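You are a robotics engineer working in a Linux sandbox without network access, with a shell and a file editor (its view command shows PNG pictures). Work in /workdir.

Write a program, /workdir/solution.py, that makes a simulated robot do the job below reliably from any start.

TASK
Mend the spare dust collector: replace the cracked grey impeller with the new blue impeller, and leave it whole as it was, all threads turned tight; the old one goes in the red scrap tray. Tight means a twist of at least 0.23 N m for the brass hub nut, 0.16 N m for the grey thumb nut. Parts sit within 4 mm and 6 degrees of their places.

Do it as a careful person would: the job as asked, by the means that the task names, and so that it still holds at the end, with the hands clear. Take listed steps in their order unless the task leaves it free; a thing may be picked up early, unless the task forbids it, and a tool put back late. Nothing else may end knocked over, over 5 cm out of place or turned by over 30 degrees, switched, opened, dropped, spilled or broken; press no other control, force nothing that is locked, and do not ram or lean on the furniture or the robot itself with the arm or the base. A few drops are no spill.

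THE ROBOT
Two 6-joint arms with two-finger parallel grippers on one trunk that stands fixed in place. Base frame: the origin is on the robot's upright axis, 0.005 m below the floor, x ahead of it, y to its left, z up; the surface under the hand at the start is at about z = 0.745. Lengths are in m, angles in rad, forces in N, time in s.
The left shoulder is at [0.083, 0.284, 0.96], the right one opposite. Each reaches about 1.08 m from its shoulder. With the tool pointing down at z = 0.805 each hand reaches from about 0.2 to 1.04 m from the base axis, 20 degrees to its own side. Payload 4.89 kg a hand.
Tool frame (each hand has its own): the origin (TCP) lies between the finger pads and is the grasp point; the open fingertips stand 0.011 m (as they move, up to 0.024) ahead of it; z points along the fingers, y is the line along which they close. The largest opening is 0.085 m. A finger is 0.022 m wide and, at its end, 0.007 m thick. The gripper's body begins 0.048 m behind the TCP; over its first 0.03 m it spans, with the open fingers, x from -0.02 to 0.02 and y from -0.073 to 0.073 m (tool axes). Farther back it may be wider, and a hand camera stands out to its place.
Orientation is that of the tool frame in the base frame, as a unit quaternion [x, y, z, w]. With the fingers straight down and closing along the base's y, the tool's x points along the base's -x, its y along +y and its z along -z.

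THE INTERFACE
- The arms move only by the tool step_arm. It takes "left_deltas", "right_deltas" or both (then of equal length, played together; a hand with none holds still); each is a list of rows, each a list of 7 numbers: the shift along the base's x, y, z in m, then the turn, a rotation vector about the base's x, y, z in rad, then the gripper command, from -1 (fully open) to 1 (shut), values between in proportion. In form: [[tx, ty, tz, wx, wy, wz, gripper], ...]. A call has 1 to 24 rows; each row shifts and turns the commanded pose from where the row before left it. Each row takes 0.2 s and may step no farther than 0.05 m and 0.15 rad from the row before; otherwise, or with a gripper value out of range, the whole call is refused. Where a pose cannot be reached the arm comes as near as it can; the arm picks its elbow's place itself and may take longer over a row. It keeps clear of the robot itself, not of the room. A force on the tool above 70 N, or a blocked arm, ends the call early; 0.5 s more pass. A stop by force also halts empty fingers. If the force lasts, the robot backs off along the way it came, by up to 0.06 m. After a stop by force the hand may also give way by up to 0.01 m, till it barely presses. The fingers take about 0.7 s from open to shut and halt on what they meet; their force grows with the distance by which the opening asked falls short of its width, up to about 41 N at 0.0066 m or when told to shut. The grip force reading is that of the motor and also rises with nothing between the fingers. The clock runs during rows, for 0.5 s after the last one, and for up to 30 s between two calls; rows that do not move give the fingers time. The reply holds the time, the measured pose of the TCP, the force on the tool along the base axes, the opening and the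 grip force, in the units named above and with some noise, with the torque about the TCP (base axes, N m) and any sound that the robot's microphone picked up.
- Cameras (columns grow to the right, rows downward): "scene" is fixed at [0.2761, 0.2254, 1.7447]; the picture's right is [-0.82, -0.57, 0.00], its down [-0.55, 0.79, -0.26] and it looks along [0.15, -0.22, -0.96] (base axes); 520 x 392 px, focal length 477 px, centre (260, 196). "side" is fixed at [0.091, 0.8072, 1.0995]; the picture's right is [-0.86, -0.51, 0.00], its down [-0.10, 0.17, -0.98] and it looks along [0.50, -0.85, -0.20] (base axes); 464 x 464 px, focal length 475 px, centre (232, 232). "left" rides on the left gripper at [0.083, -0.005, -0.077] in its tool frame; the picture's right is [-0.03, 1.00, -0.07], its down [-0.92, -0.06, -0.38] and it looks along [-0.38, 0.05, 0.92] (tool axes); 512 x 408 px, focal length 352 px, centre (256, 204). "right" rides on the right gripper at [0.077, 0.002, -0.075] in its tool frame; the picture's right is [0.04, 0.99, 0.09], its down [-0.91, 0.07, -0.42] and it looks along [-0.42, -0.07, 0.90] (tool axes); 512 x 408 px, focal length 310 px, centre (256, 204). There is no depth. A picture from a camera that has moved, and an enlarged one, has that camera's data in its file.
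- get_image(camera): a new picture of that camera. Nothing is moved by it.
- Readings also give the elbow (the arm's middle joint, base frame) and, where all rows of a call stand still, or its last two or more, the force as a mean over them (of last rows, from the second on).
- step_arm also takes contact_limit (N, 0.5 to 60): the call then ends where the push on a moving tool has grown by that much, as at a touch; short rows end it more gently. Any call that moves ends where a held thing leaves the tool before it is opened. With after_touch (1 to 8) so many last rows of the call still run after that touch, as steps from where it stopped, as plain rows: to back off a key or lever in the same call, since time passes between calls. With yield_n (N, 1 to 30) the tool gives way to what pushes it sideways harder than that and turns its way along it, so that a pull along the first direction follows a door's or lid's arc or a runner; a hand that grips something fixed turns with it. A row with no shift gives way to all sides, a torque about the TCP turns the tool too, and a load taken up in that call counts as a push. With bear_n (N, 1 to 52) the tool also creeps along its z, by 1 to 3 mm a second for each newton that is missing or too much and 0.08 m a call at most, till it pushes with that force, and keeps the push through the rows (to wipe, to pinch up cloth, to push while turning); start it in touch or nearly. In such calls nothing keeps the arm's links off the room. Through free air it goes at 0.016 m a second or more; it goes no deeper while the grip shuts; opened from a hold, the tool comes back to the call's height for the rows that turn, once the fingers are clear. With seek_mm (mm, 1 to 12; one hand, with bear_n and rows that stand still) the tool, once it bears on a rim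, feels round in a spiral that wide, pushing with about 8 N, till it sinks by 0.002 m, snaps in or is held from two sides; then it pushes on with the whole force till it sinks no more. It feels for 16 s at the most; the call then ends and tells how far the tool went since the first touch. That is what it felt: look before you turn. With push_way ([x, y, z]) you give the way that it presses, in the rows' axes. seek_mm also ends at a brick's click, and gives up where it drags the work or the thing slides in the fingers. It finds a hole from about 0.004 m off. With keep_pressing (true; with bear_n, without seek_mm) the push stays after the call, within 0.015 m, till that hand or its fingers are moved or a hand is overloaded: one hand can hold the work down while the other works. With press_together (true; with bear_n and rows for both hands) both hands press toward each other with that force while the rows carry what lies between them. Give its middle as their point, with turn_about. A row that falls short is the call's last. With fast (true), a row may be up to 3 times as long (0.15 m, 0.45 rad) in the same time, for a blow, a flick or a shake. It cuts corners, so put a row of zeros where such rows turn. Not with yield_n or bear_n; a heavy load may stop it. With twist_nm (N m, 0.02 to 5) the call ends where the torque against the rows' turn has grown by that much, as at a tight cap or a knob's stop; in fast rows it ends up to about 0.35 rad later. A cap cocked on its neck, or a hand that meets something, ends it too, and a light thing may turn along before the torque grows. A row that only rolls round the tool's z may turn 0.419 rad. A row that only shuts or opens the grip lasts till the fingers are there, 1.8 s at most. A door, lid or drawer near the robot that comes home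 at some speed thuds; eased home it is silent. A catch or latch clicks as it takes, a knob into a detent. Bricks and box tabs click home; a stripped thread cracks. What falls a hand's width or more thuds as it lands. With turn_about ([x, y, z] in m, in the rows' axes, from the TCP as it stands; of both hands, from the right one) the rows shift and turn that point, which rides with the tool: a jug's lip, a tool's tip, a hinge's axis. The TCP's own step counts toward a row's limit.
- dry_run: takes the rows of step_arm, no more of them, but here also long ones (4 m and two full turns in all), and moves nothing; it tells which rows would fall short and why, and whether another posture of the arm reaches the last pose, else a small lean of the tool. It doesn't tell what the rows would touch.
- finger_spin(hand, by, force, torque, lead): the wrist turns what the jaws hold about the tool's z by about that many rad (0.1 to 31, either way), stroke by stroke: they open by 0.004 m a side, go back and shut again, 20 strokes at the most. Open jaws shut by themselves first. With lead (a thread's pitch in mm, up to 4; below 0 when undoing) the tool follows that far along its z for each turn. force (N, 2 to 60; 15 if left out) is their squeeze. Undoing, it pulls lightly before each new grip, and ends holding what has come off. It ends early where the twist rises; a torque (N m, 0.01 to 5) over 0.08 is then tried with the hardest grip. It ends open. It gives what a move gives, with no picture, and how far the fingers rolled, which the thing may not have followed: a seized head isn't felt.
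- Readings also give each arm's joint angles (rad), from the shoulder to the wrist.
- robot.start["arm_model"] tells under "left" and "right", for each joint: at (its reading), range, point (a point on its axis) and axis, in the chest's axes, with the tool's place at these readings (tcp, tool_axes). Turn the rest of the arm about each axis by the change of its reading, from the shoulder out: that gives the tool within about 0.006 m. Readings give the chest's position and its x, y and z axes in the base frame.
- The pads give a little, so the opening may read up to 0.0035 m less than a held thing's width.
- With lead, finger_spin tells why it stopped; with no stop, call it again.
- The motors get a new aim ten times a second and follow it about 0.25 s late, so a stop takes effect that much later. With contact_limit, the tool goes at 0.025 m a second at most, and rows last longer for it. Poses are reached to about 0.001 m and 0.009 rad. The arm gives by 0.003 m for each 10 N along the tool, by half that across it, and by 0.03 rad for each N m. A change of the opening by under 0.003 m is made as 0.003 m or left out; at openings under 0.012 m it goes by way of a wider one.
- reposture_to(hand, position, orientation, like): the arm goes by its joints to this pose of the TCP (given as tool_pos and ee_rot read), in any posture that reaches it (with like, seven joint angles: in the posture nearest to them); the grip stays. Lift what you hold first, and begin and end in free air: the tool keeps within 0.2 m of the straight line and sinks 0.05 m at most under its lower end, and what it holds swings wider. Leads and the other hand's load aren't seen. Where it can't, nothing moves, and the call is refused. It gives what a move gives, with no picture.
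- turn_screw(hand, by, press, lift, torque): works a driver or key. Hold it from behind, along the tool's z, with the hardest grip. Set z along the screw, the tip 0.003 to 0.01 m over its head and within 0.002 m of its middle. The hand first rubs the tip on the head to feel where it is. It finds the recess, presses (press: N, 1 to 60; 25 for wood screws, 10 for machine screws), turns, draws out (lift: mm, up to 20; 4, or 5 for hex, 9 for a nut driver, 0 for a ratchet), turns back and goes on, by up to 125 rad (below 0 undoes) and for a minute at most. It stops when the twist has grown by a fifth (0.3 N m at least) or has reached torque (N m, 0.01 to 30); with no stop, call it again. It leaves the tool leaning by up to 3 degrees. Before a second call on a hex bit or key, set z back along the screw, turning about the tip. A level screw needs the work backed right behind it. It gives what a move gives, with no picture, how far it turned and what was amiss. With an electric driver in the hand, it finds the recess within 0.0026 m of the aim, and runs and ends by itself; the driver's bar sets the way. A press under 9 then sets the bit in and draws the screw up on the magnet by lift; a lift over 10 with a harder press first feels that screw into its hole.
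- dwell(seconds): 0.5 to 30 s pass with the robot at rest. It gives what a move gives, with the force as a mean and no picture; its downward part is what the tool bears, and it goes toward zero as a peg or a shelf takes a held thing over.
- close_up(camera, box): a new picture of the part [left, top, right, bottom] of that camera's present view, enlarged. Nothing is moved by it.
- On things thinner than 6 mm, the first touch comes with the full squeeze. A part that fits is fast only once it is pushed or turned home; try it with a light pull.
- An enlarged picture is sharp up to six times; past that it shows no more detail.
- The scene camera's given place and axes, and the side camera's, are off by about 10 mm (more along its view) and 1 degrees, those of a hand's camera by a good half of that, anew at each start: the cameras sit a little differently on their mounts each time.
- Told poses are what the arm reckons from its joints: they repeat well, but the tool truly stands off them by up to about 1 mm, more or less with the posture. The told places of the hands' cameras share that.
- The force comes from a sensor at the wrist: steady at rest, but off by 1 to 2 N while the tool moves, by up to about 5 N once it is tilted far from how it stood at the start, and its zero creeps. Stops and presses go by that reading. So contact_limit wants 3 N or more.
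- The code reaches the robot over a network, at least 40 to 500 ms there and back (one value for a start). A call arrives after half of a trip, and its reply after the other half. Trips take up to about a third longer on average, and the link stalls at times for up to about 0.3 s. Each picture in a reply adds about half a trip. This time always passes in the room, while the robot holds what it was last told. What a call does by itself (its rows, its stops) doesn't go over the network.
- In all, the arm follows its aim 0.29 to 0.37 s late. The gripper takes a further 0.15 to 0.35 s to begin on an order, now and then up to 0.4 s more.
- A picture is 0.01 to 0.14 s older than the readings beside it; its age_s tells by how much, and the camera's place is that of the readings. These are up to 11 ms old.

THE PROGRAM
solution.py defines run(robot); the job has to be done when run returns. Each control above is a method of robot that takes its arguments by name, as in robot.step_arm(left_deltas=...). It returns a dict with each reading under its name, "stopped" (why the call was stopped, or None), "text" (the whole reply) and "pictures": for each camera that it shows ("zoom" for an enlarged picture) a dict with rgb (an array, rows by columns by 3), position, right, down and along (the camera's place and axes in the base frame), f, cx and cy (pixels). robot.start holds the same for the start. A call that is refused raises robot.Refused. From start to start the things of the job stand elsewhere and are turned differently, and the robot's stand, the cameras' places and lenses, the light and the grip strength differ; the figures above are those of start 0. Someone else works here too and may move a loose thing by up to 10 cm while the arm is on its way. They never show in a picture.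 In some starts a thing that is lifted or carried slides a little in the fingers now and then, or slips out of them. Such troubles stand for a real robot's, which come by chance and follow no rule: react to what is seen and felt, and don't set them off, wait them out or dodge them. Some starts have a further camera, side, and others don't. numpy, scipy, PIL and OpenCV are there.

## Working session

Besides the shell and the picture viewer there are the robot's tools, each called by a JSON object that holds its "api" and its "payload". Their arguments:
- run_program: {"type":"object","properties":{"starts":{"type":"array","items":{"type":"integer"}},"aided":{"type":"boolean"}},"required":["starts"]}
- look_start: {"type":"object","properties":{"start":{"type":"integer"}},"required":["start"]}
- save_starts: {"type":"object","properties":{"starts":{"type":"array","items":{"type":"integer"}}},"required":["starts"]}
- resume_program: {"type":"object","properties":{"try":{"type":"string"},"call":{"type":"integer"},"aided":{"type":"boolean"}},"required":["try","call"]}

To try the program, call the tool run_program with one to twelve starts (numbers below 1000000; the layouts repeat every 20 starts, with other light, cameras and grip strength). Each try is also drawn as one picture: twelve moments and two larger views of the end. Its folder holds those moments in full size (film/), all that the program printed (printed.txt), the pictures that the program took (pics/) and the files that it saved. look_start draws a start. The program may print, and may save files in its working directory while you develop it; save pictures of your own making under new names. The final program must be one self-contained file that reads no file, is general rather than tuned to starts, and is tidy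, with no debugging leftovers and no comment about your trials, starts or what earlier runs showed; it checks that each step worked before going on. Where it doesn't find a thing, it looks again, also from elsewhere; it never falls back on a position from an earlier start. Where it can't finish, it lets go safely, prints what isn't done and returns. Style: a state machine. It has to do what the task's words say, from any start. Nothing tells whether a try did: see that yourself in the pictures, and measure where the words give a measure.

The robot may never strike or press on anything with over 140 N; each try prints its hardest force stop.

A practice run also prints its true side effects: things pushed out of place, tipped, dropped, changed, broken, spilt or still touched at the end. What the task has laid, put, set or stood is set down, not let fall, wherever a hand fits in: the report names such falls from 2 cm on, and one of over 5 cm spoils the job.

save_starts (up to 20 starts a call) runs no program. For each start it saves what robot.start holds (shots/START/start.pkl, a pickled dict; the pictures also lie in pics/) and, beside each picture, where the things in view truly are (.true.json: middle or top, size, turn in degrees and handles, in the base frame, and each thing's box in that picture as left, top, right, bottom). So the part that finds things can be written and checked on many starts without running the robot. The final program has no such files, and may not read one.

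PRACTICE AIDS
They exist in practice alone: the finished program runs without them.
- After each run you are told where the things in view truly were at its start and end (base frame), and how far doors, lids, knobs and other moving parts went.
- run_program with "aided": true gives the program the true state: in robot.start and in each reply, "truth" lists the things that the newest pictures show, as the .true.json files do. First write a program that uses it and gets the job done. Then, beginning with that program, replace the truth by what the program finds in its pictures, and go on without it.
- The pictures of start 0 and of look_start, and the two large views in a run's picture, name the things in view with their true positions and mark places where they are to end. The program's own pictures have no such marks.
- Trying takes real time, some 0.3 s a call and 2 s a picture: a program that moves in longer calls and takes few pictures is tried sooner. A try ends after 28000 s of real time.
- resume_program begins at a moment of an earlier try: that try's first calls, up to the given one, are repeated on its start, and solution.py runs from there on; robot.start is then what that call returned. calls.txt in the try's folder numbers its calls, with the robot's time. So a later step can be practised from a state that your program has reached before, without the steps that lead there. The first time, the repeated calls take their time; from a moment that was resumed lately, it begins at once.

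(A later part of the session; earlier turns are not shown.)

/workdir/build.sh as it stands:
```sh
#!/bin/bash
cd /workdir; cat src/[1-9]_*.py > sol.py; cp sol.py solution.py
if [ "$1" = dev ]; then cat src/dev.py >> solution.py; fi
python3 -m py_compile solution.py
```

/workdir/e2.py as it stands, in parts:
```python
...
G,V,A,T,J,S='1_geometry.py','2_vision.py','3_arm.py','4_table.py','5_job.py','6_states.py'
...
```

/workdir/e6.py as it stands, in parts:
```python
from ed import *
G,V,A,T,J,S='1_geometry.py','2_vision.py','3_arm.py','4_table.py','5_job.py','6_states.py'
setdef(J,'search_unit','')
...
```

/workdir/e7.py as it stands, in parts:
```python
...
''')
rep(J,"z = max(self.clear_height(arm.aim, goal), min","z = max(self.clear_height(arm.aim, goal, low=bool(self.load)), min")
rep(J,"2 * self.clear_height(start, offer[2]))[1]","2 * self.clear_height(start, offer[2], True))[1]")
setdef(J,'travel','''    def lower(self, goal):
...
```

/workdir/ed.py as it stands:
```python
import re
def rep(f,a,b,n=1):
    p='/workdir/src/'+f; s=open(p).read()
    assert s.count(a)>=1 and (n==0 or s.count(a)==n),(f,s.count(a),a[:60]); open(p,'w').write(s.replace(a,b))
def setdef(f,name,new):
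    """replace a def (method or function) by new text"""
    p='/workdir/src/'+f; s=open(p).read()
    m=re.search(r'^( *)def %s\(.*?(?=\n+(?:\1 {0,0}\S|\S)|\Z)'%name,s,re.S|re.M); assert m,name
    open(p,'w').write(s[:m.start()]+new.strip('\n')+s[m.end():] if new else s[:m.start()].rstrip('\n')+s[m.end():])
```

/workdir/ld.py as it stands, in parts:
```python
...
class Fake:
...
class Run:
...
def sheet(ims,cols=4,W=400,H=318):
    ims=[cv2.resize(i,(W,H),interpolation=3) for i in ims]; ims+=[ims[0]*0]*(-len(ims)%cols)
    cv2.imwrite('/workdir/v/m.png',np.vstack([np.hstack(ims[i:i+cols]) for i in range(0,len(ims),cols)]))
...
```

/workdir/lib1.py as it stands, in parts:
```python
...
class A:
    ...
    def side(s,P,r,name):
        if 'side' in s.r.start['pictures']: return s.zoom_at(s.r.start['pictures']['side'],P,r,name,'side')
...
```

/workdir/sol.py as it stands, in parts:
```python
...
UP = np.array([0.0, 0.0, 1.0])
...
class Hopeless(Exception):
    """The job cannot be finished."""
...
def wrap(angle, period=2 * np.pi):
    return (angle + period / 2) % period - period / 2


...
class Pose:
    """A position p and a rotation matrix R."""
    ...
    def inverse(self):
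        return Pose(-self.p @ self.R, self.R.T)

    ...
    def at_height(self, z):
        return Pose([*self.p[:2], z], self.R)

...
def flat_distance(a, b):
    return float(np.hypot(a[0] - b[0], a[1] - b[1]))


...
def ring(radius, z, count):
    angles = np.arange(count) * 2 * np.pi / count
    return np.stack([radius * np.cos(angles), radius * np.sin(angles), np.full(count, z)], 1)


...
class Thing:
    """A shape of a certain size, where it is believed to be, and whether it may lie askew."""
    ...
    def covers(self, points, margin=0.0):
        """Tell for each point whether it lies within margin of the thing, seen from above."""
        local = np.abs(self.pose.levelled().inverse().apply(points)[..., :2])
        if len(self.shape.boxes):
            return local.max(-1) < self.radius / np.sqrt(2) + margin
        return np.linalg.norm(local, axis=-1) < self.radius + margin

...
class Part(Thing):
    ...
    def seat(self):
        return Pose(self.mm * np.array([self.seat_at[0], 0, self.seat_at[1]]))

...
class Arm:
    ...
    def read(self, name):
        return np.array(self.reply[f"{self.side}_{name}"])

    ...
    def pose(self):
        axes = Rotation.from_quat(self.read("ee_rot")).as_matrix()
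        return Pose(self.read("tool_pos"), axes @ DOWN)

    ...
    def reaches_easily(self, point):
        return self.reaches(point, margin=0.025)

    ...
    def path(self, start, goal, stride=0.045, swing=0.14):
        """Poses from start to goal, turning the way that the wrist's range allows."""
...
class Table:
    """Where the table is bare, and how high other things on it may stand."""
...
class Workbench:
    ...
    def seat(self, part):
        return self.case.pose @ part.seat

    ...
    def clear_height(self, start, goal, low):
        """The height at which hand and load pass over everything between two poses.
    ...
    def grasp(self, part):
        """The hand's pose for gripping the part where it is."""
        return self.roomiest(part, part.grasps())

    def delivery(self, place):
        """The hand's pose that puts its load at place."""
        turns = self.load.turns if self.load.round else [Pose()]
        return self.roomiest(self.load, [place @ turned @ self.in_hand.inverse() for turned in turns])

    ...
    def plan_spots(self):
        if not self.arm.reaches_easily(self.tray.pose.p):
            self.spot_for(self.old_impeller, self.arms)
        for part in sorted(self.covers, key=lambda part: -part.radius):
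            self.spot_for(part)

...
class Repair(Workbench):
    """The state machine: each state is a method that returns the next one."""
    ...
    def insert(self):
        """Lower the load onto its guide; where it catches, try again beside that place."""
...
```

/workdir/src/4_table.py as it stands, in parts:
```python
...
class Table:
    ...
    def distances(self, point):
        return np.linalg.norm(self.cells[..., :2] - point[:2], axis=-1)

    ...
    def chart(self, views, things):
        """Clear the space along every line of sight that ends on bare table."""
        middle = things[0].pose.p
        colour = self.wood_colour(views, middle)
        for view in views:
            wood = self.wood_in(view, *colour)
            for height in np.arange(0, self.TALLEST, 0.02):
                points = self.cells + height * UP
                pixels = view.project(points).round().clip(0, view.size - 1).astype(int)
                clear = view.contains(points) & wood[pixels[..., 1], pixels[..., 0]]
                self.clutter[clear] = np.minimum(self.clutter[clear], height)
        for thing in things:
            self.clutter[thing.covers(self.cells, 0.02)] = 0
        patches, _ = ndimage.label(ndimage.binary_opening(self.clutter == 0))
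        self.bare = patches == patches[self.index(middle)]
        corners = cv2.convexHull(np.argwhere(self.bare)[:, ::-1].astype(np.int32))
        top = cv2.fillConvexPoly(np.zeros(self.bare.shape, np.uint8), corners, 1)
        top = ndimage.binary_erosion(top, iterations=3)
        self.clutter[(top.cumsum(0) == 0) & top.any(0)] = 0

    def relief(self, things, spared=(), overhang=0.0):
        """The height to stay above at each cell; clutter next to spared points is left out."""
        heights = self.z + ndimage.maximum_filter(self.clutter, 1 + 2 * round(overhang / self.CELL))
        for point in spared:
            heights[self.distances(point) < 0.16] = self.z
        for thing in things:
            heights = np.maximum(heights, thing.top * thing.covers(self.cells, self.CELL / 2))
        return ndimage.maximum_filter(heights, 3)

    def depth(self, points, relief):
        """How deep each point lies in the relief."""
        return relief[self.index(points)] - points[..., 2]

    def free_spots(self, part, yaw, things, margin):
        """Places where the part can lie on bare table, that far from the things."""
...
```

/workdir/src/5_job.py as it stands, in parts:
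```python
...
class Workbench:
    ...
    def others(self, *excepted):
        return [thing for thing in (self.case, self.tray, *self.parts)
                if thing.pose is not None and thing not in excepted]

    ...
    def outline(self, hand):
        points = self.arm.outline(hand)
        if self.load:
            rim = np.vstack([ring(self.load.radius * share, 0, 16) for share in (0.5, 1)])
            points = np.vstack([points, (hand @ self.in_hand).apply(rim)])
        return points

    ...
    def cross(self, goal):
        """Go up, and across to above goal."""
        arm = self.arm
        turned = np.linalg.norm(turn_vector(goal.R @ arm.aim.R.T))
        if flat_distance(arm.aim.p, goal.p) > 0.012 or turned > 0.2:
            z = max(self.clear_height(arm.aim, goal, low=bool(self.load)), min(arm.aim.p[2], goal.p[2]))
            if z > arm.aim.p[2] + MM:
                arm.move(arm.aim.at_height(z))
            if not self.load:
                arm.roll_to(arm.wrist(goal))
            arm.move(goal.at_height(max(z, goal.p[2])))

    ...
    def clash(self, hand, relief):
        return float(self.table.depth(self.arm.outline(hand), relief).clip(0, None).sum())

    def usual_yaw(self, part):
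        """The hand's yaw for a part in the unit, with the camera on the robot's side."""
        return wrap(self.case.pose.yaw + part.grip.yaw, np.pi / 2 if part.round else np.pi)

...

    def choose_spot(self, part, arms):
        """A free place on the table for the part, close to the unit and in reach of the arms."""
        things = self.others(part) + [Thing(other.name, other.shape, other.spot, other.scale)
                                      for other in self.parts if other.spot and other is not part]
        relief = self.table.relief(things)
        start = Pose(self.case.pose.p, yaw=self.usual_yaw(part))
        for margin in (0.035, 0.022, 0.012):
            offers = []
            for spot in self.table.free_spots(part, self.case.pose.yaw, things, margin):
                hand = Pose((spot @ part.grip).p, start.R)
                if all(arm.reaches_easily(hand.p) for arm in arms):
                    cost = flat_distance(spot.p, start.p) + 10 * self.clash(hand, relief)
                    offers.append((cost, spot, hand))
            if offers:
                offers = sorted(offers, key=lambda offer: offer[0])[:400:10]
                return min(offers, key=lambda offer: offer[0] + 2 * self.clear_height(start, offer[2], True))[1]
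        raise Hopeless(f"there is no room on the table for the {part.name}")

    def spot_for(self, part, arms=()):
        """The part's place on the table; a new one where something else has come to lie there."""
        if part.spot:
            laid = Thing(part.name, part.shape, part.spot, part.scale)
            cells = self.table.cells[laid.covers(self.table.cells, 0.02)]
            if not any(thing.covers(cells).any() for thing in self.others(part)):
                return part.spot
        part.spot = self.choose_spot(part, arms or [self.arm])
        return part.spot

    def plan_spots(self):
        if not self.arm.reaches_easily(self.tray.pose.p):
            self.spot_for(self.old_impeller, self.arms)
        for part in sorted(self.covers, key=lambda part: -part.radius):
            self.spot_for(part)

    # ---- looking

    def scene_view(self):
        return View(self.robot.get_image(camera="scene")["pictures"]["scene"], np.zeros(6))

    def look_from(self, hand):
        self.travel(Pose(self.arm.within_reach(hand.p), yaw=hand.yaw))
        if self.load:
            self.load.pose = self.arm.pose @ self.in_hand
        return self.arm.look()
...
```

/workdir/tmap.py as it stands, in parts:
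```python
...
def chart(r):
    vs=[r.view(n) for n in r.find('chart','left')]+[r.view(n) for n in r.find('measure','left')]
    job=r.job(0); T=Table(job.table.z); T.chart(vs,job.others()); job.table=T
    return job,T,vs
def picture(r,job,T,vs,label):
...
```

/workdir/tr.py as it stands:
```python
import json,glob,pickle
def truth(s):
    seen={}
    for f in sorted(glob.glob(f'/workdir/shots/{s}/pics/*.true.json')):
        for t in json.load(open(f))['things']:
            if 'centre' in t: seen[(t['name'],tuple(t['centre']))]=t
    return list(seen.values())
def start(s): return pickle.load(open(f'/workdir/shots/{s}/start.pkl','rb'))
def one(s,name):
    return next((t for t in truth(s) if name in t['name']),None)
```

```bash
cd /workdir && cat src/2_vision.py; cat tmap.py; cat src/dev.py
```

```text
# --------------------------------------------------------------------------- vision

def chroma(rgb):
    """Logarithms of red and of blue against green."""
    logs = np.log(np.asarray(rgb, np.float32) + 4)
    return logs[..., 0] - logs[..., 1], logs[..., 2] - logs[..., 1]


def has_colour(rgb, name):
    red, blue = chroma(rgb)
    grey = (np.abs(red) < 0.18) & (np.abs(blue + 0.03) < 0.2) & (red - blue < 0.28)
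    return {
        "grey": grey,
        "dark": grey & (rgb[..., 1] < 135),
        "light": grey & (rgb[..., 1] > 120),
        "pink": (red + blue > 0.1) & (blue > -0.12) & (red > 0.07) & (red < 0.65),
        "green": (red < -0.1) & (red + blue < -0.15) & (blue > -0.45),
        "blue": blue - red > 0.4,
        "brass": blue < -0.55,
        "red": (red > 0.58) & (blue > -0.7),
    }[name]


class View:
    """A picture with its camera.

    mount corrects the told place and axes, in camera axes; gains correct the colour cast.
    """

    def __init__(self, picture, mount, gains=1.0):
        self.rgb, self.gains = np.ascontiguousarray(picture["rgb"]), gains
        self.smooth = cv2.GaussianBlur(self.rgb, (0, 0), 0.8)
        self.tone = cv2.GaussianBlur(np.sqrt(self.rgb.astype(np.float32) + 10), (0, 0), 0.7)
        self.size = np.array(self.rgb.shape[1::-1])
        self.f, self.centre = picture["f"], np.array([picture["cx"], picture["cy"]])
        axes = np.array([picture["right"], picture["down"], picture["along"]])
        self.told = Pose(picture["position"], axes.T)
        self.blockers = []
        self.remount(mount)

    def remount(self, mount):
        self.mount = mount
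        self.camera = self.told @ Pose(mount[:3], turn(mount[3:]))
        self.eye = self.camera.p

    def project(self, points):
        local = (np.asarray(points) - self.eye) @ self.camera.R
        return self.centre + self.f * local[..., :2] / local[..., 2:].clip(1e-3, None)

    def pixel_size(self, points):
        return ((np.asarray(points) - self.eye) @ self.camera.R[:, 2]).clip(0.03, None) / self.f

    def on_plane(self, pixels, z):
        offsets = (np.atleast_2d(pixels) - self.centre) / self.f
        rays = np.column_stack([offsets, np.ones(len(offsets))]) @ self.camera.R.T
        return self.eye + rays * (z - self.eye[2]) / rays[:, 2:].clip(None, -0.05)

    def contains(self, points, border=4):
        pixels = self.project(points)
        return ((pixels > border) & (pixels < self.size - 1 - border)).all(-1)

    def shows(self, points, things=(), skin=0.25):
        visible = self.contains(points)
        for thing in [*self.blockers, *things]:
            visible &= ~thing.hides(points, self.eye, skin)
        return visible

    def sample(self, points, image=None):
        pixels = self.project(points).astype(np.float32)
        values = cv2.remap(self.smooth if image is None else image,
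                           pixels.reshape(len(pixels), -1, 2), None, cv2.INTER_LINEAR,
                           borderMode=cv2.BORDER_REPLICATE)
        return values.reshape(*pixels.shape[:-1], 3)

    def painted(self, points, colour):
        return has_colour(self.sample(points) * self.gains, colour)


def white_balance(views, points):
    """The gains that make these points look neutral."""
    rgb = np.vstack([view.sample(points)[view.shows(points)] for view in views]) + 1.0
    return np.median(rgb[:, 1:2] / rgb, 0)


def plane_grid(low, high, cell, z):
    xs, ys = np.meshgrid(np.arange(low[0], high[0], cell), np.arange(low[1], high[1], cell),
                         indexing="ij")
    return np.stack([xs, ys, np.full_like(xs, z)], -1)


class EdgeMatch:
    """For each visible outline point, the picture edges found within reach across it."""

    def __init__(self, view, thing, others, reach):
        pixel = float(view.pixel_size(thing.pose.apply(thing.height * UP)))
        local, tangents = thing.shape.outline(thing.pose.inverse().apply(view.eye) / thing.mm,
                                              pixel / thing.mm)
        points = thing.pose.apply(local * thing.mm)
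        exposed = ~thing.hides(points, view.eye)
        keep = exposed & view.shows(points, others, skin=-0.5)
        self.view, self.local, self.share = view, local[keep], keep.sum() / max(exposed.sum(), 1)
        self.count = len(self.local)
        if not self.count:
            return
        points, tangents = points[keep], tangents[keep] @ thing.pose.R.T
        self.pixels, self.pixel_size = view.project(points), view.pixel_size(points)
        along = unit(view.project(points + 1e-4 * tangents) - self.pixels)
        self.across = along[:, ::-1] * (-1, 1)
        self.noise = np.hypot(0.3 * self.pixel_size, 0.12 * MM)
        self.window = max(reach, 2.5 * pixel)
        self.find_edges(along, self.window / pixel, max(1.0, 0.2 * MM / pixel))

    def find_edges(self, along, width, grain):
        steps = np.arange(-np.ceil(2 * width / grain) - 2, np.ceil(2 * width / grain) + 3) * grain / 2
        line = self.pixels[:, None] + steps[None, :, None] * self.across[:, None]
        profile = np.mean([cv2.remap(self.view.tone,
                                     (line + k * grain * along[:, None]).astype(np.float32),
                                     None, cv2.INTER_LINEAR, borderMode=cv2.BORDER_REPLICATE)
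                           for k in (-2, -1, 0, 1, 2)], 0)
        slope = np.linalg.norm(profile[:, 2:] - profile[:, :-2], axis=2)
        before, here, after = slope[:, :-2], slope[:, 1:-1], slope[:, 2:]
        strength = here * ((here > before) & (here >= after) & (here > 0.22))
        place = steps[2:-2] + grain / 4 * (before - after) / (before - 2 * here + after).clip(None, -1e-6)
        best = np.argsort(-strength, 1)[:, :4]
        strength = np.take_along_axis(strength, best, 1)
        self.offsets = np.take_along_axis(place, best, 1) * (strength > 0)
        self.trust = strength / (strength + 0.2 + 0.15 * strength[:, :1])

    def travel(self, thing):
        """How far the outline points have moved across their edges, in pixels."""
        pixels = self.view.project(thing.pose.apply(self.local * thing.mm))
        return ((pixels - self.pixels) * self.across).sum(1)

    def supported(self):
        near = np.abs(self.offsets) * self.pixel_size[:, None] < 3 * self.noise[:, None]
        return (near & (self.trust > 0.4)).any(1)


class Sighting(namedtuple("Sighting", "pose scale mount support paint share")):
    """A fitted pose; the parts of its outline and paint that the pictures bear out and show."""

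    @property
    def score(self):
        return self.support * min(1.0, self.paint + 0.25) * min(1.0, self.share / 0.25)

    @property
    def good(self):
        return self.score > 0.55

    @property
    def sure(self):
        return self.score > 0.75


def freedom(shift=(0, 0, 0), tip=(0, 0, 0), scale=0.0, mount=(0, 0)):
    """How far each unknown of a fit is expected to lie from its first value."""
    return np.array([*shift, *tip, scale, *[mount[0]] * 3, *[mount[1]] * 3], float)


LYING = freedom((0.01, 0.01, 0), (0, 0, 0.1))
LEVEL = freedom((0.01, 0.01, 0.01), (0, 0, 0.1))
ANY_SIZE = freedom((0.01, 0.01, 0), (0, 0, 0.1), scale=0.05)
SLID_NUT = freedom((0.3 * MM, 0.3 * MM, 5 * MM), scale=0.05)
ANY_POSE = freedom((0.02, 0.02, 0.02), (0.3, 0.3, 0.3))

UPRIGHT = np.zeros((1, 3))
LEANING = np.vstack([UPRIGHT, ring(0.28, 0, 6), ring(0.56, 0, 12)])
ON_EDGE = ring(np.pi / 2, 0, 16)[:8]


def fit(thing, views, start, spread=LYING, others=(), reach=3 * MM):
    """Move the thing's outline from start onto the edges in the views.

    The shifts and turns in spread are along the axes of start.
    """
    spread = spread.copy()
    spread[5] *= thing.shape.folds > 0
    basis = np.diag(spread)[spread > 0]
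    first_mount = views[0].mount

    def place(unknowns):
        change = unknowns @ basis
        if spread[7:].any():
            for view in views:
                view.remount(first_mount + change[7:])
        return Thing(thing.name, thing.shape, start @ Pose(change[:3], turn(change[3:6])),
                     thing.scale * (1 + change[6]))

    def match(unknowns, window):
        trial = place(unknowns)
        found = [EdgeMatch(view, trial, others, window) for view in views]
        return [m for m in found if m.count]

    def travel(unknowns):
        trial = place(unknowns)
        return np.concatenate([m.travel(trial) * m.pixel_size for m in matches])

    x = np.zeros(len(basis))
    for window in np.geomspace(reach, MM, 2 + int(2 * np.log2(reach / MM))):
        matches = match(x, window)
        if not matches:
            break
        slopes = np.stack([travel(x + 1e-3 * e) / 1e-3 for e in np.eye(len(x))], 1)
        offsets = np.vstack([m.offsets * m.pixel_size[:, None] for m in matches])
        trust = np.vstack([m.trust for m in matches])
        noise = np.concatenate([m.noise for m in matches])
        step = np.zeros(len(x))
        for softness in np.geomspace(window / 2, window / 5, 6):
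            sigma = np.maximum(softness, 1.5 * noise)
            pull = trust * np.exp(-0.5 * ((offsets - (slopes @ step)[:, None]) / sigma[:, None]) ** 2)
            pull /= (pull.sum(1, keepdims=True) + 0.15) * (2 * sigma[:, None]) ** 2
            step = np.linalg.solve(slopes.T @ (slopes * pull.sum(1)[:, None]) + np.eye(len(x)),
                                   slopes.T @ (pull * offsets).sum(1) - x)
        x += step
    matches, final = match(x, MM), place(x)
    sighting = Sighting(
        final.pose, final.scale, views[0].mount,
        np.concatenate([m.supported() for m in matches]).mean() if matches else 0.0,
        paint_share(final, views, others), max([m.share for m in matches], default=0.0))
    for view in views:
        view.remount(first_mount)
    return sighting


def paint_share(thing, views, others):
    hits = []
    for colour, local in thing.shape.paint.items():
        points = thing.pose.apply(local * thing.mm)
        for view in views:
            hits += list(view.painted(points, colour)[view.shows(points, [thing, *others])])
    return float(np.mean(hits)) if hits else float(not thing.shape.paint)


def shows_bore(nut, pose, view):
    """Tell whether a plain face with a darker middle shows where the nut would be."""
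    face, bore = (view.sample(pose.apply(ring(radius, nut.shape.height, 16) * nut.mm)).mean(1)
                  for radius in (6.5, 1.3))
    return face.std() < 0.09 * face.mean() and bore.mean() < 0.88 * face.mean()


def candidates(thing, view, z, around=None, within=0.6, count=4, tips=UPRIGHT):
    """Poses at height z, tipped as in tips, where edges and colours resemble the thing."""
    top = z + thing.height
    middle = view.on_plane(view.size / 2, top)[0] if around is None else np.array([*around[:2], top])
    corners = view.on_plane([(0, 0), (view.size[0], 0), (0, view.size[1]), view.size], top)
    extent = within + thing.radius
    low = np.maximum(corners.min(0) - thing.radius / 2, middle - extent)[:2]
    high = np.minimum(corners.max(0) + thing.radius / 2, middle + extent)[:2]
    if (high - low).min() < thing.radius:
        return []
    pixel = float(view.pixel_size(middle))
    cell = max(thing.radius / (45 if tips is UPRIGHT else 28), 0.8 * MM, 0.7 * pixel)
    plane = plane_grid(low, high, cell, top)
    valid = view.shows(plane.reshape(-1, 3)).reshape(plane.shape[:2])
    tone = view.sample(plane, cv2.GaussianBlur(view.tone, (0, 0), max(0.3, 0.35 * cell / pixel)))
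    slope = ((np.gradient(tone, axis=0) + 1j * np.gradient(tone, axis=1)) ** 2).sum(2)
    edges = ndimage.gaussian_filter(slope / (np.abs(slope) + 0.3) * valid, 0.6)
    size = [fft.next_fast_len(n + int(thing.radius / cell) + 2) for n in valid.shape]
    layers = {name: fft.fft2((view.painted(plane, name) * valid).astype(np.float32), size)
              for name in thing.shape.paint}
    edge_layer = fft.fft2(edges.astype(np.complex64), size)

    def stamp(pose, local, weights):
        points = pose.apply(local * thing.mm)
        seen_at = view.eye + (points - view.eye) * ((top - view.eye[2]) / (points - view.eye)[:, 2:])
        cells = np.round((middle - seen_at)[:, :2] / cell).astype(int) % size
        image = np.zeros(size, np.complex64)
        np.add.at(image, (cells[:, 0], cells[:, 1]), weights / len(local))
        return fft.fft2(image)

    folds = thing.shape.folds
    yaws = np.arange(0, 2 * np.pi / folds, 2.2 * cell / thing.radius) if folds else [0.0]
    turns = [turn(tip) @ turn(yaw * UP) for tip in tips for yaw in yaws]
    best, best_turn = np.full(valid.shape, -1.0), np.zeros(valid.shape, int)
    for number, R in enumerate(turns):
        pose, eye = Pose([*middle[:2], z], R), 1e5 * R[2]
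        local, tangents = thing.shape.outline(eye, cell / thing.mm / 3)
        seen = (local[:, 2] > 0) & ~thing.shape.hides(local, eye)
        way = tangents[seen] @ R.T
        response = edge_layer * stamp(pose, local[seen], -(way[:, 0] - 1j * way[:, 1]) ** 2)
        for name, points in thing.shape.paint.items():
            response += layers[name] * stamp(pose, points, 0.3)
        score = fft.ifft2(response).real[:valid.shape[0], :valid.shape[1]]
        best_turn[score > best] = number
        best = np.maximum(best, score)
    peaks = np.argwhere(best == ndimage.maximum_filter(best, 7))
    peaks = peaks[np.argsort(-best[tuple(peaks.T)])[:count]]
    return [Pose([*plane[i, j, :2], z], turns[best_turn[i, j]]) for i, j in peaks]


def best_fit(thing, views, starts, spread=LYING, others=(), reach=3 * MM):
    """The best of the fits from several starts, or None where none is good."""
    sightings = [fit(thing, views, start, spread, others, reach) for start in starts]
    return max((s for s in sightings if s.good), key=lambda s: s.score, default=None)


def apart_from_twins(sightings, thing, others):
    """The sightings that are not of another thing of the same shape."""
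    twins = [other for other in others if other.shape is thing.shape]
    return [s for s in sightings if not any(twin.covers(s.pose.p) for twin in twins)]


def rough_fit(thing, view):
    """Find the thing near its believed place with a camera that is not calibrated yet."""
    starts = [start for rise in np.arange(-0.032, 0.033, 0.008)
              for start in candidates(thing, view, thing.pose.p[2] + rise, thing.pose.p, 0.12, 1)]
    return best_fit(thing, [view], starts, ANY_POSE, reach=5 * MM)


def fallen_fit(thing, views, around, others):
    """Find the thing near the table point around, in whatever way it has come to lie."""
    is_nut = not thing.shape.folds
    tips = np.vstack([LEANING[::3], ON_EDGE]) if is_nut else LEANING
    reach = max(thing.radius / 15, 4 * MM)
    starts = [start for rise in np.arange(0, 0.115, 0.01 if is_nut else 0.02)
              for start in candidates(thing, views[0], around[2] + rise, around, 0.14, 3, tips)]
    if not is_nut:
        starts = [fit(thing, views[:1], start, ANY_POSE, others, reach).pose for start in starts]
    rough = apart_from_twins([fit(thing, views, start, ANY_POSE, others, reach) for start in starts],
                             thing, others)
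    starts = [sighting.pose for sighting in sorted(rough, key=lambda s: s.score)[-4:]]
    if is_nut and starts:
        half = thing.height / 2 * UP
        starts += [Pose(starts[-1].apply(half), turn(tip)) @ Pose(-half) for tip in tips]
    return best_fit(thing, views, starts, ANY_POSE, others)


def calibrate(thing, views, sightings, z_spread):
    """The camera's mount and the thing's pose and scale that agree with all sightings."""
    marks = ring(thing.shape.radius, thing.shape.height, 4) * MM
    seen = [view.project(s.pose.apply(marks * s.scale)) for view, s in zip(views, sightings)]

    def misfit(x):
        points = Pose(x[6:9], yaw=x[9]).apply(marks * x[10])
        errors = [x[:3] / 0.02, x[3:6] / 0.03, [0.3 * (x[8] - thing.pose.p[2]) / z_spread]]
        for view, pixels in zip(views, seen):
            view.remount(x[:6])
            errors.append((view.project(points) - pixels).ravel())
        return np.concatenate(errors)

    told_mount, first = views[0].mount, sightings[0]
    x = optimize.least_squares(misfit, [*told_mount, *first.pose.p, first.pose.yaw, first.scale],
                               loss="cauchy", x_scale=0.01).x
    misfit(x)
    result = fit(Thing(thing.name, thing.shape, scale=x[10]), views, Pose(x[6:9], yaw=x[9]),
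                 freedom((3 * MM, 3 * MM, z_spread / 3), (0, 0, 0.02), 0.02, (3 * MM, 0.005)),
                 reach=2 * MM)
    for view in views:
        view.remount(told_mount)
    return result


def find_tray(view, z):
    """The rough pose of the most tray-like red patch in a view, or None."""
    plane = plane_grid((0.1, -0.8), (1.3, 0.8), 3 * MM, z + 0.025)
    red = view.painted(plane, "red") & view.contains(plane)
    labels, count = ndimage.label(ndimage.binary_opening(red, iterations=2))
    found = []
    for label in range(1, count + 1):
        points = plane[labels == label][:, :2].astype(np.float32)
        middle, sides, angle = cv2.minAreaRect(points)
        if min(sides) > 0.12 and max(sides) < 0.21:
            found.append((len(points), Pose([*middle, z], yaw=np.radians(angle))))
    return max(found, key=lambda entry: entry[0])[1] if found else Nonefrom ld import *
ims=[]
def chart(r):
    vs=[r.view(n) for n in r.find('chart','left')]+[r.view(n) for n in r.find('measure','left')]
    job=r.job(0); T=Table(job.table.z); T.chart(vs,job.others()); job.table=T
    return job,T,vs
def picture(r,job,T,vs,label):
    im=np.dstack([T.clutter/.3*255]*3).astype(np.uint8); im[T.bare]=(0,130,0)
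    for t in job.others(): im[t.covers(T.cells)]=(0,0,255)
    for p in job.parts:
        if p.spot: im[Thing('',p.shape,p.spot,p.scale).covers(T.cells)]=(255,150,0)
    for t in {t['name']+str(t['centre']):t for v in vs for t in v.truth or [] if 'centre' in t}.values():
        if not any(k in t['name'] for k in ('case','nut','grille','filter','guard','impeller','tray')): im[T.distances(np.array(t['centre']))<.016]=(255,0,255)
    im=cv2.resize(im[::-1,::-1],None,fx=3,fy=3,interpolation=0); cv2.putText(im,label,(3,20),0,.7,(0,0,255),2)
    return im
if __name__=='__main__':
  for d in sys.argv[2:]:
    r=Run(d); job,T,vs=chart(r)
    if sys.argv[1]=='v':
      col=T.wood_colour(vs,job.case.pose.p)
      for v in vs[:7]:
        im=draw(v); im[T.wood_in(v,*col)]//=np.array([1,1,3],np.uint8); ims.append(im)
    for p in job.parts: p.spot=None
    try: job.plan_spots()
    except Hopeless as e: print(d,e)
    ims.append(picture(r,job,T,vs,d[4:]))
  sheet(ims,4,400,280)


# ---- dev harness
import sys, pickle, time, traceback, os
np.set_printoptions(precision=4, suppress=True, linewidth=200)
class Spy:
    def __init__(s, r):
        s.r = r; s.Refused = r.Refused; s.start = r.start; s.n = 0; s.t = 0; s.truth = {}
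    def __getattr__(s, name):
        if name.startswith('__'): raise AttributeError(name)
        def call(**kw):
            s.n += 1
            try: o = getattr(s.r, name)(**kw)
            except s.r.Refused as e:
                print('  #%d REFUSED' % s.n, name, e); raise
            s.t = o.get('t', s.t)
            if o.get('pictures'):
                for c, p in o['pictures'].items():
                    q = dict(p); q['rgb'] = cv2.imencode('.png', p['rgb'])[1]; q['truth'] = o.get('truth')
                    pickle.dump(q, open('p%04d.pkl' % s.n, 'wb')); p['n'] = s.n
                    print('  #%d pic %s' % (s.n, c))
                for t in o.get('truth') or []:
                    if 'centre' in t and any(k in t['name'] for k in ('case', 'nut', 'grille', 'filter', 'guard', 'impeller', 'tray')) and 'goal' not in t['name']:
                        key = (t['name'], tuple(t['centre']), t['yaw'], t['tilt'])
                        if key not in s.truth: s.truth[key] = 1; print('      T', t['name'], t['centre'], t['yaw'], t['tilt'], t['foot_top_z'])
            else:
                h = 'right' if 'right_deltas' in kw else 'left'
                rows = np.array(kw.get(h + '_deltas', [[0] * 7]))
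                ex = ' | '.join(l for l in o['text'].split('\n') if not l.startswith(('left_', 'right_', 'chest', 't:')) and 'joints allow' not in l)
                R = Pose(R=Rotation.from_quat(o[h + '_ee_rot']).as_matrix() @ DOWN)
                print('  #%d %.0f %s %s n%d d%s w%.2f' % (s.n, s.t, name[:4], h[0], len(rows), (rows[:, :3].sum(0) * 1e3).round(1).tolist(), rows[:, 5].sum()), {k: v for k, v in kw.items() if 'deltas' not in k} or '',
                      o[h + '_tool_pos'], 'y%.1f t%.1f' % (np.degrees(R.yaw), np.degrees(R.tilt)), 'F', o[h + '_ft_force'], 'T', o[h + '_ft_torque'], 'g', o[h + '_finger_gap'], o[h + '_gripper_force'], ex[:230])
            return o
        return call
_fit, _view = fit, View.__init__
def _vinit(self, picture, *a):
    _view(self, picture, *a); self.n = picture.get('n')
View.__init__ = _vinit
def fit(thing, views, start, spread=LYING, others=(), reach=3 * MM):
    s = _fit(thing, views, start, spread, others, reach)
    who = sys._getframe(1).f_code.co_name
    if s.score > 0.45 or who not in ('<listcomp>',):
        if not any(f.name == 'rough_fit' for f in traceback.extract_stack(limit=5)):
            print('    fit', thing.name, '#%s' % views[0].n, 'dof%d' % (spread > 0).sum(), s.pose.p, 'yaw %.1f tilt %.1f sc %.3f sup %.2f paint %.2f share %.2f' % (np.degrees(s.pose.yaw), np.degrees(s.pose.tilt), s.scale, s.support, s.paint, s.share), 'moved', ((s.pose.p - start.p) * 1e3).round(1))
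    return s
class _P(pickle.Pickler):
    def persistent_id(self, o):
        if isinstance(o, Spy): return 'robot'
        for k, v in globals().items():
            if v is o and isinstance(o, (Shape, type)) and getattr(o, '__module__', __name__) == __name__: return k
class _U(pickle.Unpickler):
    def persistent_load(self, k): return self.robot if k == 'robot' else globals()[k]
def _wrap_state(name):
    f = getattr(Repair, name)
    def g(self):
        r = self.robot
        print('STATE', name, '%s %s' % (self.step.goal, self.part.name) if self.steps else '', 't=%.0f call=%d cpu=%.0f' % (r.t, r.n, time.process_time()))
        if name not in ('survey', 'measure_unit', 'chart_table') and self.case.pose is not None and not getattr(r, 'offline', 0) == 1:
            d = {k: v for k, v in self.__dict__.items() if k not in ('views', 'resume')}
            d['table'] = (self.table.z, self.table.bare, self.table.clutter.astype(np.float16))
            with open('ck%04d_%s.pkl' % (r.n, name), 'wb') as fh: _P(fh).dump(d)
        return f(self)
    g.__name__ = name; setattr(Repair, name, g)
for _n, _f in list(vars(Repair).items()):
    if _n in 'survey measure_unit chart_table inspect pick_up lay_down scrap line_up insert loosen unscrew screw_down tighten recover retreat give_up final_check right_up'.split(): _wrap_state(_n)
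def restore(robot, path):
    job = Repair.__new__(Repair); fresh = Repair(robot); job.__dict__.update(fresh.__dict__)
    u = _U(open(path, 'rb')); u.robot = robot; d = u.load()
    z, bare, clutter = d.pop('table'); job.__dict__.update(d); job.table = Table(z); job.table.bare = bare; job.table.clutter = clutter.astype(float)
    job.resume = job.inspect
    return job
_tighten = Repair.tighten
def _tg(self):
    n0 = self.robot.n; r = _tighten(self); sys.stdout.flush()
    T = [float(l.split(' T [')[1].split(']')[0].split(',')[2]) for l in open('log.txt') if l.startswith('  #') and ' T [' in l and int(l.split()[0][1:]) > n0 and ' w-0.06' in l]
    print('TIGHT', self.part.name, self.part.tight, ' '.join('%d' % (100 * t) for t in T))
    return r
Repair.tighten = _tg
RESUME = None
def run(robot):
    out = sys.stdout; sys.stdout = open('log.txt', 'w', buffering=1); spy = Spy(robot)
    try:
        if RESUME:
            import base64, zlib
            open('resume.pkl', 'wb').write(zlib.decompress(base64.b64decode(RESUME[2])))
            if 'left_tool_pos' not in spy.start: spy.start = robot.dwell(seconds=0.5)
            job = restore(spy, 'resume.pkl'); spy.n = RESUME[0]; job.survey = getattr(job, RESUME[1])
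        else: job = Repair(spy)
        job.run()
    except Exception: traceback.print_exc(file=sys.stdout); print('CRASH')
    sys.stdout.flush(); sys.stdout = out
    for l in open('log.txt'):
        if l.startswith(('Setback', 'Giving', 'CRASH', 'The ')): print(l[:110].rstrip())
```

```bash
cd /workdir && cat ld.py && ls runs | grep -E '^01[134]' | tr '\n' ' '
cat > charts.py <<'EOF'
from tmap import *
import glob
out={}
for d in sorted(glob.glob('runs/01[134]_start*')):
    d=d[5:]
    if not os.path.isdir('runs/'+d): continue
    try:
        r=Run(d); job,T,vs=chart(r)
        truth={t['name']+str(t['centre']):t for v in vs for t in v.truth or [] if 'centre' in t}
        out[d]=(T.z,T.bare,T.clutter,list(truth.values()))
    except Exception as e: print(d,repr(e))
pickle.dump(out,open('charts.pkl','wb')); print(len(out))
EOF
time python3 charts.py
```

```text
"""load pictures of a dev run with finger masks and the calibrated mount"""
import re,glob,pickle,sys,time
import numpy as np
_src=open('/workdir/sol.py').read()+open('/workdir/src/dev.py').read()
exec(compile(_src,'/workdir/solution_dev','exec'))
fit_logged=fit; fit=_fit
import tr,mont
class Fake:
    Refused=KeyError; start=tr.start(0); n=0; t=0; offline=1
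class Run:
    def __init__(s,d):
        s.d='/workdir/runs/'+d; s.pics={}; last={}; state=''; s.log=open(s.d+'/log.txt').read().split('\n'); cam='left'
        for l in s.log:
            if l.startswith('STATE'): state=l[6:l.index(' t=')]
            m=re.match(r'  #(\d+) \d+ \w+ (\w) .*?(\[[-\d., ]+\]) y(\S+) t\S+ F.* g (\S+) ',l)
            if m: last[m[2]]=(Pose(eval(m[3]),yaw=np.radians(float(m[4]))),float(m[5]))
            m=re.match(r'  #(\d+) pic (\w+)',l)
            if m:
                if m[2]!='zoom': cam=m[2]
                s.pics[int(m[1])]=(m[2],state,last.get(cam[0]),cam)
        s.cks=sorted(glob.glob(s.d+'/ck*.pkl'))
        s.mounts={a.side:a.mount for a in s.job(99999).arms} if s.cks else {}
        s.gains={a.side:getattr(a,"gains",1.0) for a in s.job(99999).arms} if s.cks else {}
    def job(s,n):
        c=[c for c in s.cks if int(c.split('/ck')[1][:4])<=n] or s.cks[:1]
        return restore(Fake(),c[-1])
    def raw(s,n):
        p=pickle.load(open(s.d+'/p%04d.pkl'%n,'rb')); p['rgb']=cv2.imdecode(p['rgb'],1); p['n']=n; return p
    def view(s,n):
        p=s.raw(n); kind,state,hand,cam=s.pics[n]; v=View(p,s.mounts.get(cam,np.zeros(6)),s.gains.get(cam,1.0)); v.truth=p['truth']
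        if hand: v.hand=hand[0]; v.blockers=[Thing('f',finger_shape(hand[1]),hand[0]@Pose(R=DOWN),1)]
        return v
    def find(s,pat,kind=None): return [n for n,p in s.pics.items() if re.search(pat,p[1]) and kind in(None,p[0])]
def draw(v,things=(),others=(),k=1.0,label=None):
    im=cv2.resize(v.rgb[...,::-1].copy(),None,fx=k,fy=k,interpolation=2)
    for t in things:
        m=EdgeMatch(v,t,[o for o in others if o is not t],MM)
        if not m.count: continue
        for u,ok in zip(m.pixels,m.supported()): cv2.circle(im,tuple(int(x) for x in ((u+.5)*k-.5)*16),14,(0,255,0) if ok else (0,0,255),-1,cv2.LINE_AA,4)
    cv2.putText(im,str(label or v.n),(3,14),0,.5,(0,255,255),1)
    return im
def sheet(ims,cols=4,W=400,H=318):
    ims=[cv2.resize(i,(W,H),interpolation=3) for i in ims]; ims+=[ims[0]*0]*(-len(ims)%cols)
    cv2.imwrite('/workdir/v/m.png',np.vstack([np.hstack(ims[i:i+cols]) for i in range(0,len(ims),cols)]))
def th(t,s): return Thing(t.name,t.shape,s.pose,s.scale)
def S(s): return 'None' if s is None else '%s yaw %.2f tilt %.1f sc %.3f sup %.2f paint %.2f share %.2f'%(s.pose.p,np.degrees(s.pose.yaw),np.degrees(s.pose.tilt),s.scale,s.support,s.paint,s.share)
011_start60 011_start62 011_start63 011_start65 011_start66 011_start68 011_start69 011_start70 011_start71 011_start72 011_start75 011_start78 013_start65 013_start68 013_start71 013_start75 013_start80 013_start81 013_start82 013_start83 013_start84 013_start86 013_start87 013_start89 014_start85 014_start88 014_start90 014_start91 014_start92 014_start93 014_start94 014_start95 014_start96 014_start97 014_start98 014_start99 36
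real	0m24.258s
user	0m24.370s
sys	0m3.917s
```

```bash
cd /workdir && cat > carry.py <<'EOF'
from tmap import *
C=pickle.load(open('charts.pkl','rb'))
def load(d):
    r=Run(d); job=r.job(0); z,b,c,truth=C[d]; job.table=Table(z); job.table.bare=b.copy(); job.table.clutter=c.copy(); job.truth=truth
    for p in job.parts: p.spot=None
    return r,job
def heights(job,low):
    out=[]
    poses={p:p.pose for p in job.parts}
    for p in job.parts:
        place=p.spot or (job.tray.pose if p is job.old_impeller else job.seat(p))
        job.load=None; a=job.grasp(p); job.load=p; job.in_hand=a.inverse()@p.pose
        b=job.delivery(place)
        z=job.clear_height(a,b,*low); out.append(z+job.in_hand.p[2]-job.table.z); p.pose=place
    job.load=None
    for p in poses: p.pose=poses[p]
    return out
if __name__=='__main__':
  for d in sorted(C,key=lambda d:int(d[9:])%20):
    if d[:3]=='011' and int(d[9:]) in (65,68,71,75): continue
    r,job=load(d)
    try: job.plan_spots()
    except Hopeless as e: print(d,e); continue
    print(d[4:],int(d[9:])%20,job.arm.side[0],*[' '.join('%2.0f'%(100*h) for h in heights(job,(low,)))+' |' for low in (True,False)])
EOF
time python3 carry.py
```

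```text
Traceback (most recent call last):
  File "/workdir/carry.py", line 24, in <module>
    print(d[4:],int(d[9:])%20,job.arm.side[0],*[' '.join('%2.0f'%(100*h) for h in heights(job,(low,)))+' |' for low in (True,False)])
                                                                                  ~~~~~~~^^^^^^^^^^^^
  File "/workdir/carry.py", line 12, in heights
    job.load=None; a=job.grasp(p); job.load=p; job.in_hand=a.inverse()@p.pose
                     ~~~~~~~~~^^^
  File "/workdir/solution_dev", line 1145, in grasp
  File "/workdir/solution_dev", line 1131, in roomiest
AttributeError: 'Part' object has no attribute 'askew'

real	0m3.911s
user	0m4.024s
sys	0m0.056s
```

```bash
cd /workdir && python3 - <<'EOF'
s=open('carry.py').read()
s=s.replace("""    r=Run(d); job=r.job(0);""","""    r=Run(d); old=r.job(0); job=Repair(Fake())
    for a,b in zip((job.case,job.tray,*job.parts),(old.case,old.tray,*old.parts)): a.pose,a.scale=b.pose,b.scale
    job.arms.sort(key=lambda a:a.side!=old.arm.side); job.arm=job.arms[0]
   """)
open('carry.py','w').write(s)
EOF
time python3 carry.py
```

```text
start60 0 l 13 13 12 12 12 12 12 12 | 13 13 12 12 12 12 12 12 |
start80 0 l 13 13 12 12 12 12 12 12 | 13 13 12 12 12 12 12 12 |
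start81 1 l 13 13 12 31 12 12 12 12 | 13 13 12 31 12 12 12 12 |
start62 2 l 13 13 12 12 12 12 12 12 | 13 13 12 12 32 18 12 12 |
start82 2 l 13 13 12 12 12 12 12 12 | 13 13 12 12 31 12 12 12 |
start63 3 l 13 13 31 12 31 12 12 12 | 13 13 31 12 31 12 12 12 |
start83 3 l 13 13 31 12 31 12 12 12 | 13 13 31 12 31 12 12 12 |
start84 4 l 13 13 12 12 18 12 12 12 | 13 13 12 12 18 12 12 12 |
start65 5 l 13 13 31 19 12 12 12 12 | 13 13 31 27 12 12 12 12 |
start85 5 l 13 13 31 19 12 12 12 12 | 13 13 31 27 12 12 12 12 |
start66 6 l 13 13 12 12 12 12 12 12 | 13 13 12 12 12 12 12 12 |
start86 6 l 13 13 12 12 12 12 12 12 | 13 13 12 12 12 12 12 12 |
start87 7 l 13 13 31 13 13 13 13 13 | 13 13 31 13 13 13 13 13 |
start68 8 l 13 13 31 31 12 12 12 12 | 13 13 31 31 12 12 12 12 |
start88 8 l 13 13 31 29 12 12 12 12 | 13 13 31 29 30 12 12 12 |
start69 9 l 13 13 12 12 12 12 12 12 | 13 13 12 12 12 12 12 12 |
start89 9 l 13 13 12 12 12 12 12 12 | 13 13 12 12 12 12 12 12 |
start70 10 l 13 13 25 12 12 12 12 12 | 13 13 25 12 12 12 12 12 |
start90 10 l 13 13 25 12 12 12 12 12 | 13 13 25 12 12 12 12 12 |
start71 11 l 14 14 13 13 13 13 13 13 | 14 14 13 13 31 13 13 13 |
start91 11 l 14 14 13 13 13 13 13 13 | 14 14 13 13 28 13 13 13 |
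start72 12 l 13 13 12 12 31 12 12 12 | 13 13 12 12 31 12 12 12 |
start92 12 l 13 13 12 12 31 12 12 12 | 13 13 12 12 31 12 12 12 |
start93 13 l 13 13 20 18 20 12 12 12 | 13 13 20 18 20 20 12 12 |
start94 14 l 13 13 18 12 12 12 12 12 | 13 13 18 12 12 12 12 12 |
start75 15 l 13 13 12 12 12 12 12 12 | 13 13 12 12 12 12 12 12 |
014_start95 there is no room on the table for the filter
start96 16 l 13 13 12 12 24 12 12 12 | 13 13 12 12 31 12 12 12 |
start97 17 l 13 13 32 12 12 12 12 12 | 13 13 32 12 12 12 12 12 |
start78 18 l 13 13 12 12 31 12 12 12 | 13 13 12 12 31 12 12 12 |
start98 18 l 13 13 16 12 16 12 12 12 | 13 13 16 12 16 12 12 12 |
start99 19 l 13 13 13 13 31 13 13 13 | 13 13 13 13 31 13 13 13 |
real	1m37.833s
user	1m37.911s
sys	0m0.104s
```

```bash
cd /workdir && python3 - <<'EOF'
from ed import *
setdef('5_job.py','clear_height','''    def clear_height(self, start, goal):
        """The height at which hand and load pass over everything between two poses."""
        relief = self.table.relief(self.others(self.load))
        poses = self.arm.path(start.at_height(0), goal.at_height(0), 0.015, 0.2)
        return self.table.depth(np.vstack([self.outline(pose) for pose in poses]), relief).max() + 0.015
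''')
rep('5_job.py','self.clear_height(arm.aim, goal, low=bool(self.load))','self.clear_height(arm.aim, goal)')
rep('5_job.py','self.clear_height(start, offer[2], True)','self.clear_height(start, offer[2])')
rep('4_table.py','''things, spared=(), overhang=0.0):
        """The height to stay above at each cell; clutter next to spared points is left out."""''','''things, overhang=0.0):
        """The height to stay above at each cell."""''')
rep('4_table.py','''        for point in spared:
            heights[self.distances(point) < 0.16] = self.z
''','')
EOF
./build.sh dev; cat > pk.py <<'EOF'
from carry import *
ims=[]
for d in sys.argv[1:]:
    r,job=load(d)
    t=time.time()
    try: job.plan_spots()
    except Hopeless as e: print(d,e)
    print(d,'%.1fs'%(time.time()-t))
    T=job.table
    class V: truth=job.truth
    im=picture(r,job,T,[V],d[4:])
    for a,c in zip(job.arms,((255,255,255),(0,255,255))):
        m=np.array([[a.reaches_easily(p) for p in row] for row in T.cells]); e=(m^ndimage.binary_erosion(m))[::-1,::-1].repeat(3,0).repeat(3,1)
        e[::3]=0; e[:,::3]=0; im[e]=c
    ims.append(im[30:330,60:540])
sheet(ims,2,800,500)
EOF
python3 pk.py 014_start95 013_start75
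```

```text
014_start95 there is no room on the table for the filter
014_start95 0.6s
013_start75 1.2s
```

View /workdir/v/m.png

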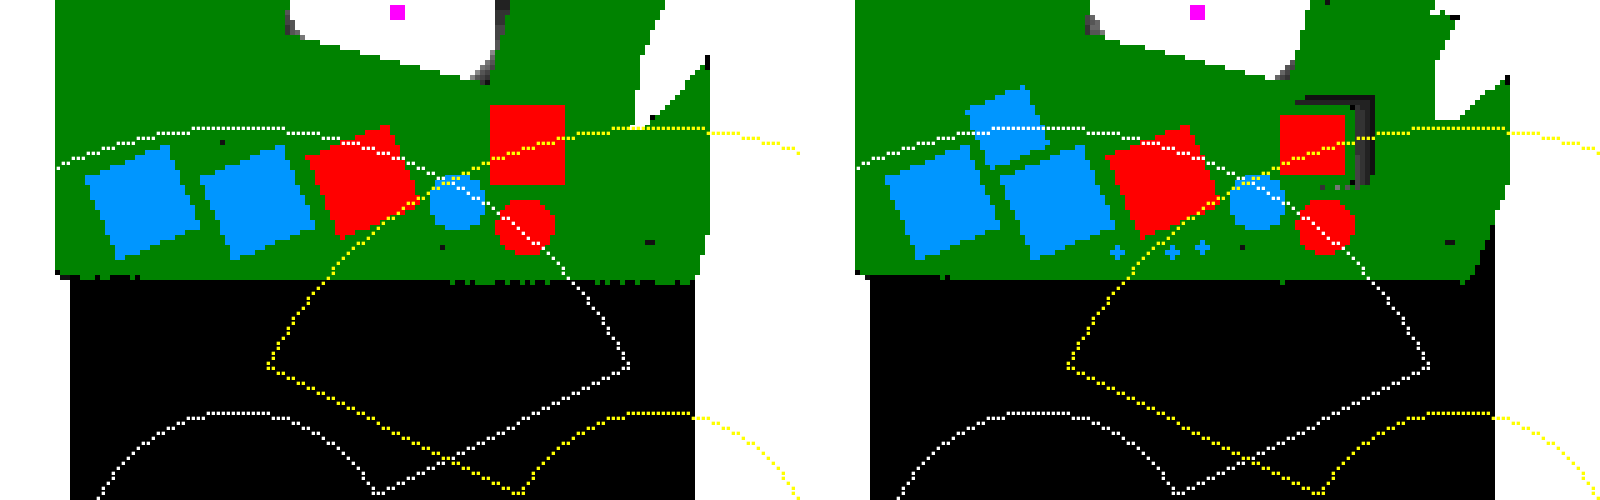

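```bash
cd /workdir && python3 - <<'EOF'
from ed import *
setdef('5_job.py','choose_spot','''    def choose_spot(self, part, arms, margins=(0.035, 0.022, 0.012), toward=0 * UP, turned=0.0):
        """A free place for the part, close to the unit and in reach of the arms; or None."""
        things = self.others(part) + [Thing(other.name, other.shape, other.spot, other.scale)
                                      for other in self.parts if other.spot and other is not part]
        relief = self.table.relief(things)
        start = Pose(self.case.pose.p, yaw=self.usual_yaw(part))
        for margin in margins:
            offers = []
            for spot in self.table.free_spots(part, self.case.pose.yaw + turned, things, margin):
                hand = Pose((spot @ part.grip).p, yaw=start.yaw + turned)
                if all(arm.reaches_easily(hand.p) for arm in arms):
                    cost = flat_distance(spot.p, start.p + toward) + 10 * self.clash(hand, relief)
                    offers.append((cost, spot, hand))
            if offers:
                offers = sorted(offers, key=lambda offer: offer[0])[:400:10]
                return min(offers, key=lambda offer: offer[0] + 2 * self.clear_height(start, offer[2]))[1]
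''')
setdef('5_job.py','spot_for','''    def spot_for(self, part, arms=()):
        """The part's place on the table; a new one where something else has come to lie there."""
        if part.spot:
            laid = Thing(part.name, part.shape, part.spot, part.scale)
            cells = self.table.cells[laid.covers(self.table.cells, 0.01)]
            if not any(thing.covers(cells).any() for thing in self.others(part)):
                return part.spot
        part.spot = self.choose_spot(part, arms or [self.arm])
        if not part.spot:
            raise Hopeless(f"there is no room on the table for the {part.name}")
        return part.spot
''')
setdef('5_job.py','plan_spots','''    def plan_spots(self):
        """Reserve a place for each part that comes off; packed to one side where room is short."""
        needs = [(part, [self.arm]) for part in sorted(self.covers, key=lambda part: -part.radius)]
        if not self.arm.reaches_easily(self.tray.pose.p):
            needs.insert(0, (self.old_impeller, self.arms))
        tight = itertools.product([(0.012,)], ring(0.6, 0, 8), (0, -wrap(self.case.pose.yaw, np.pi / 2)))
        for packing in [(), *tight]:
            for part in self.parts:
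                part.spot = None
            for part, arms in needs:
                part.spot = self.choose_spot(part, arms, *packing)
            if all(part.spot for part, _ in needs):
                return
        raise Hopeless("there is no room on the table for the parts")
''')
rep('4_table.py','''        for thing in things:
            self.clutter[thing.covers(self.cells, 0.02)] = 0
''','''        for thing in things:
            self.clutter[thing.covers(self.cells, 0.02)] = 0
        specks, _ = ndimage.label(self.clutter)
        self.clutter[np.bincount(specks.ravel())[specks] < 4] = 0
''')
EOF
./build.sh dev; cat > pk2.py <<'EOF'
from carry import *
for d in ('014_start95',):
  for edge in (0.62,0.64,0.66,0.68,0.70,0.72):
    r,job=load(d); T=job.table
    sp,_=ndimage.label(~T.bare); T.bare[np.bincount(sp.ravel())[sp]<4]=True
    T.bare&=T.cells[...,0]>edge
    t=time.time()
    try: job.plan_spots(); print(edge,'ok',[ (p.spot.p[:2].round(2).tolist(),round(np.degrees(p.spot.yaw))) for p in (job.grille,job.filter,job.guard)],'%.1fs'%(time.time()-t))
    except Hopeless as e: print(edge,e,'%.1fs'%(time.time()-t))
EOF
python3 pk2.py
```

```text
0.62 ok [([0.79, 0.38], -157), ([0.94, 0.48], -157), ([0.79, 0.61], -157)] 1.4s
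0.64 ok [([0.79, 0.38], -157), ([0.94, 0.48], -157), ([0.79, 0.61], -157)] 1.6s
0.66 ok [([0.96, 0.36], -157), ([0.79, 0.33], -157), ([0.93, 0.56], -157)] 4.0s
0.68 ok [([0.96, 0.36], -157), ([0.79, 0.33], -157), ([0.93, 0.56], -157)] 3.9s
0.7 ok [([0.96, 0.36], -157), ([0.81, 0.69], -157), ([0.93, 0.56], -157)] 2.8s
0.72 ok [([0.96, 0.36], -157), ([0.82, 0.69], -157), ([0.92, 0.55], -157)] 20.5s
```

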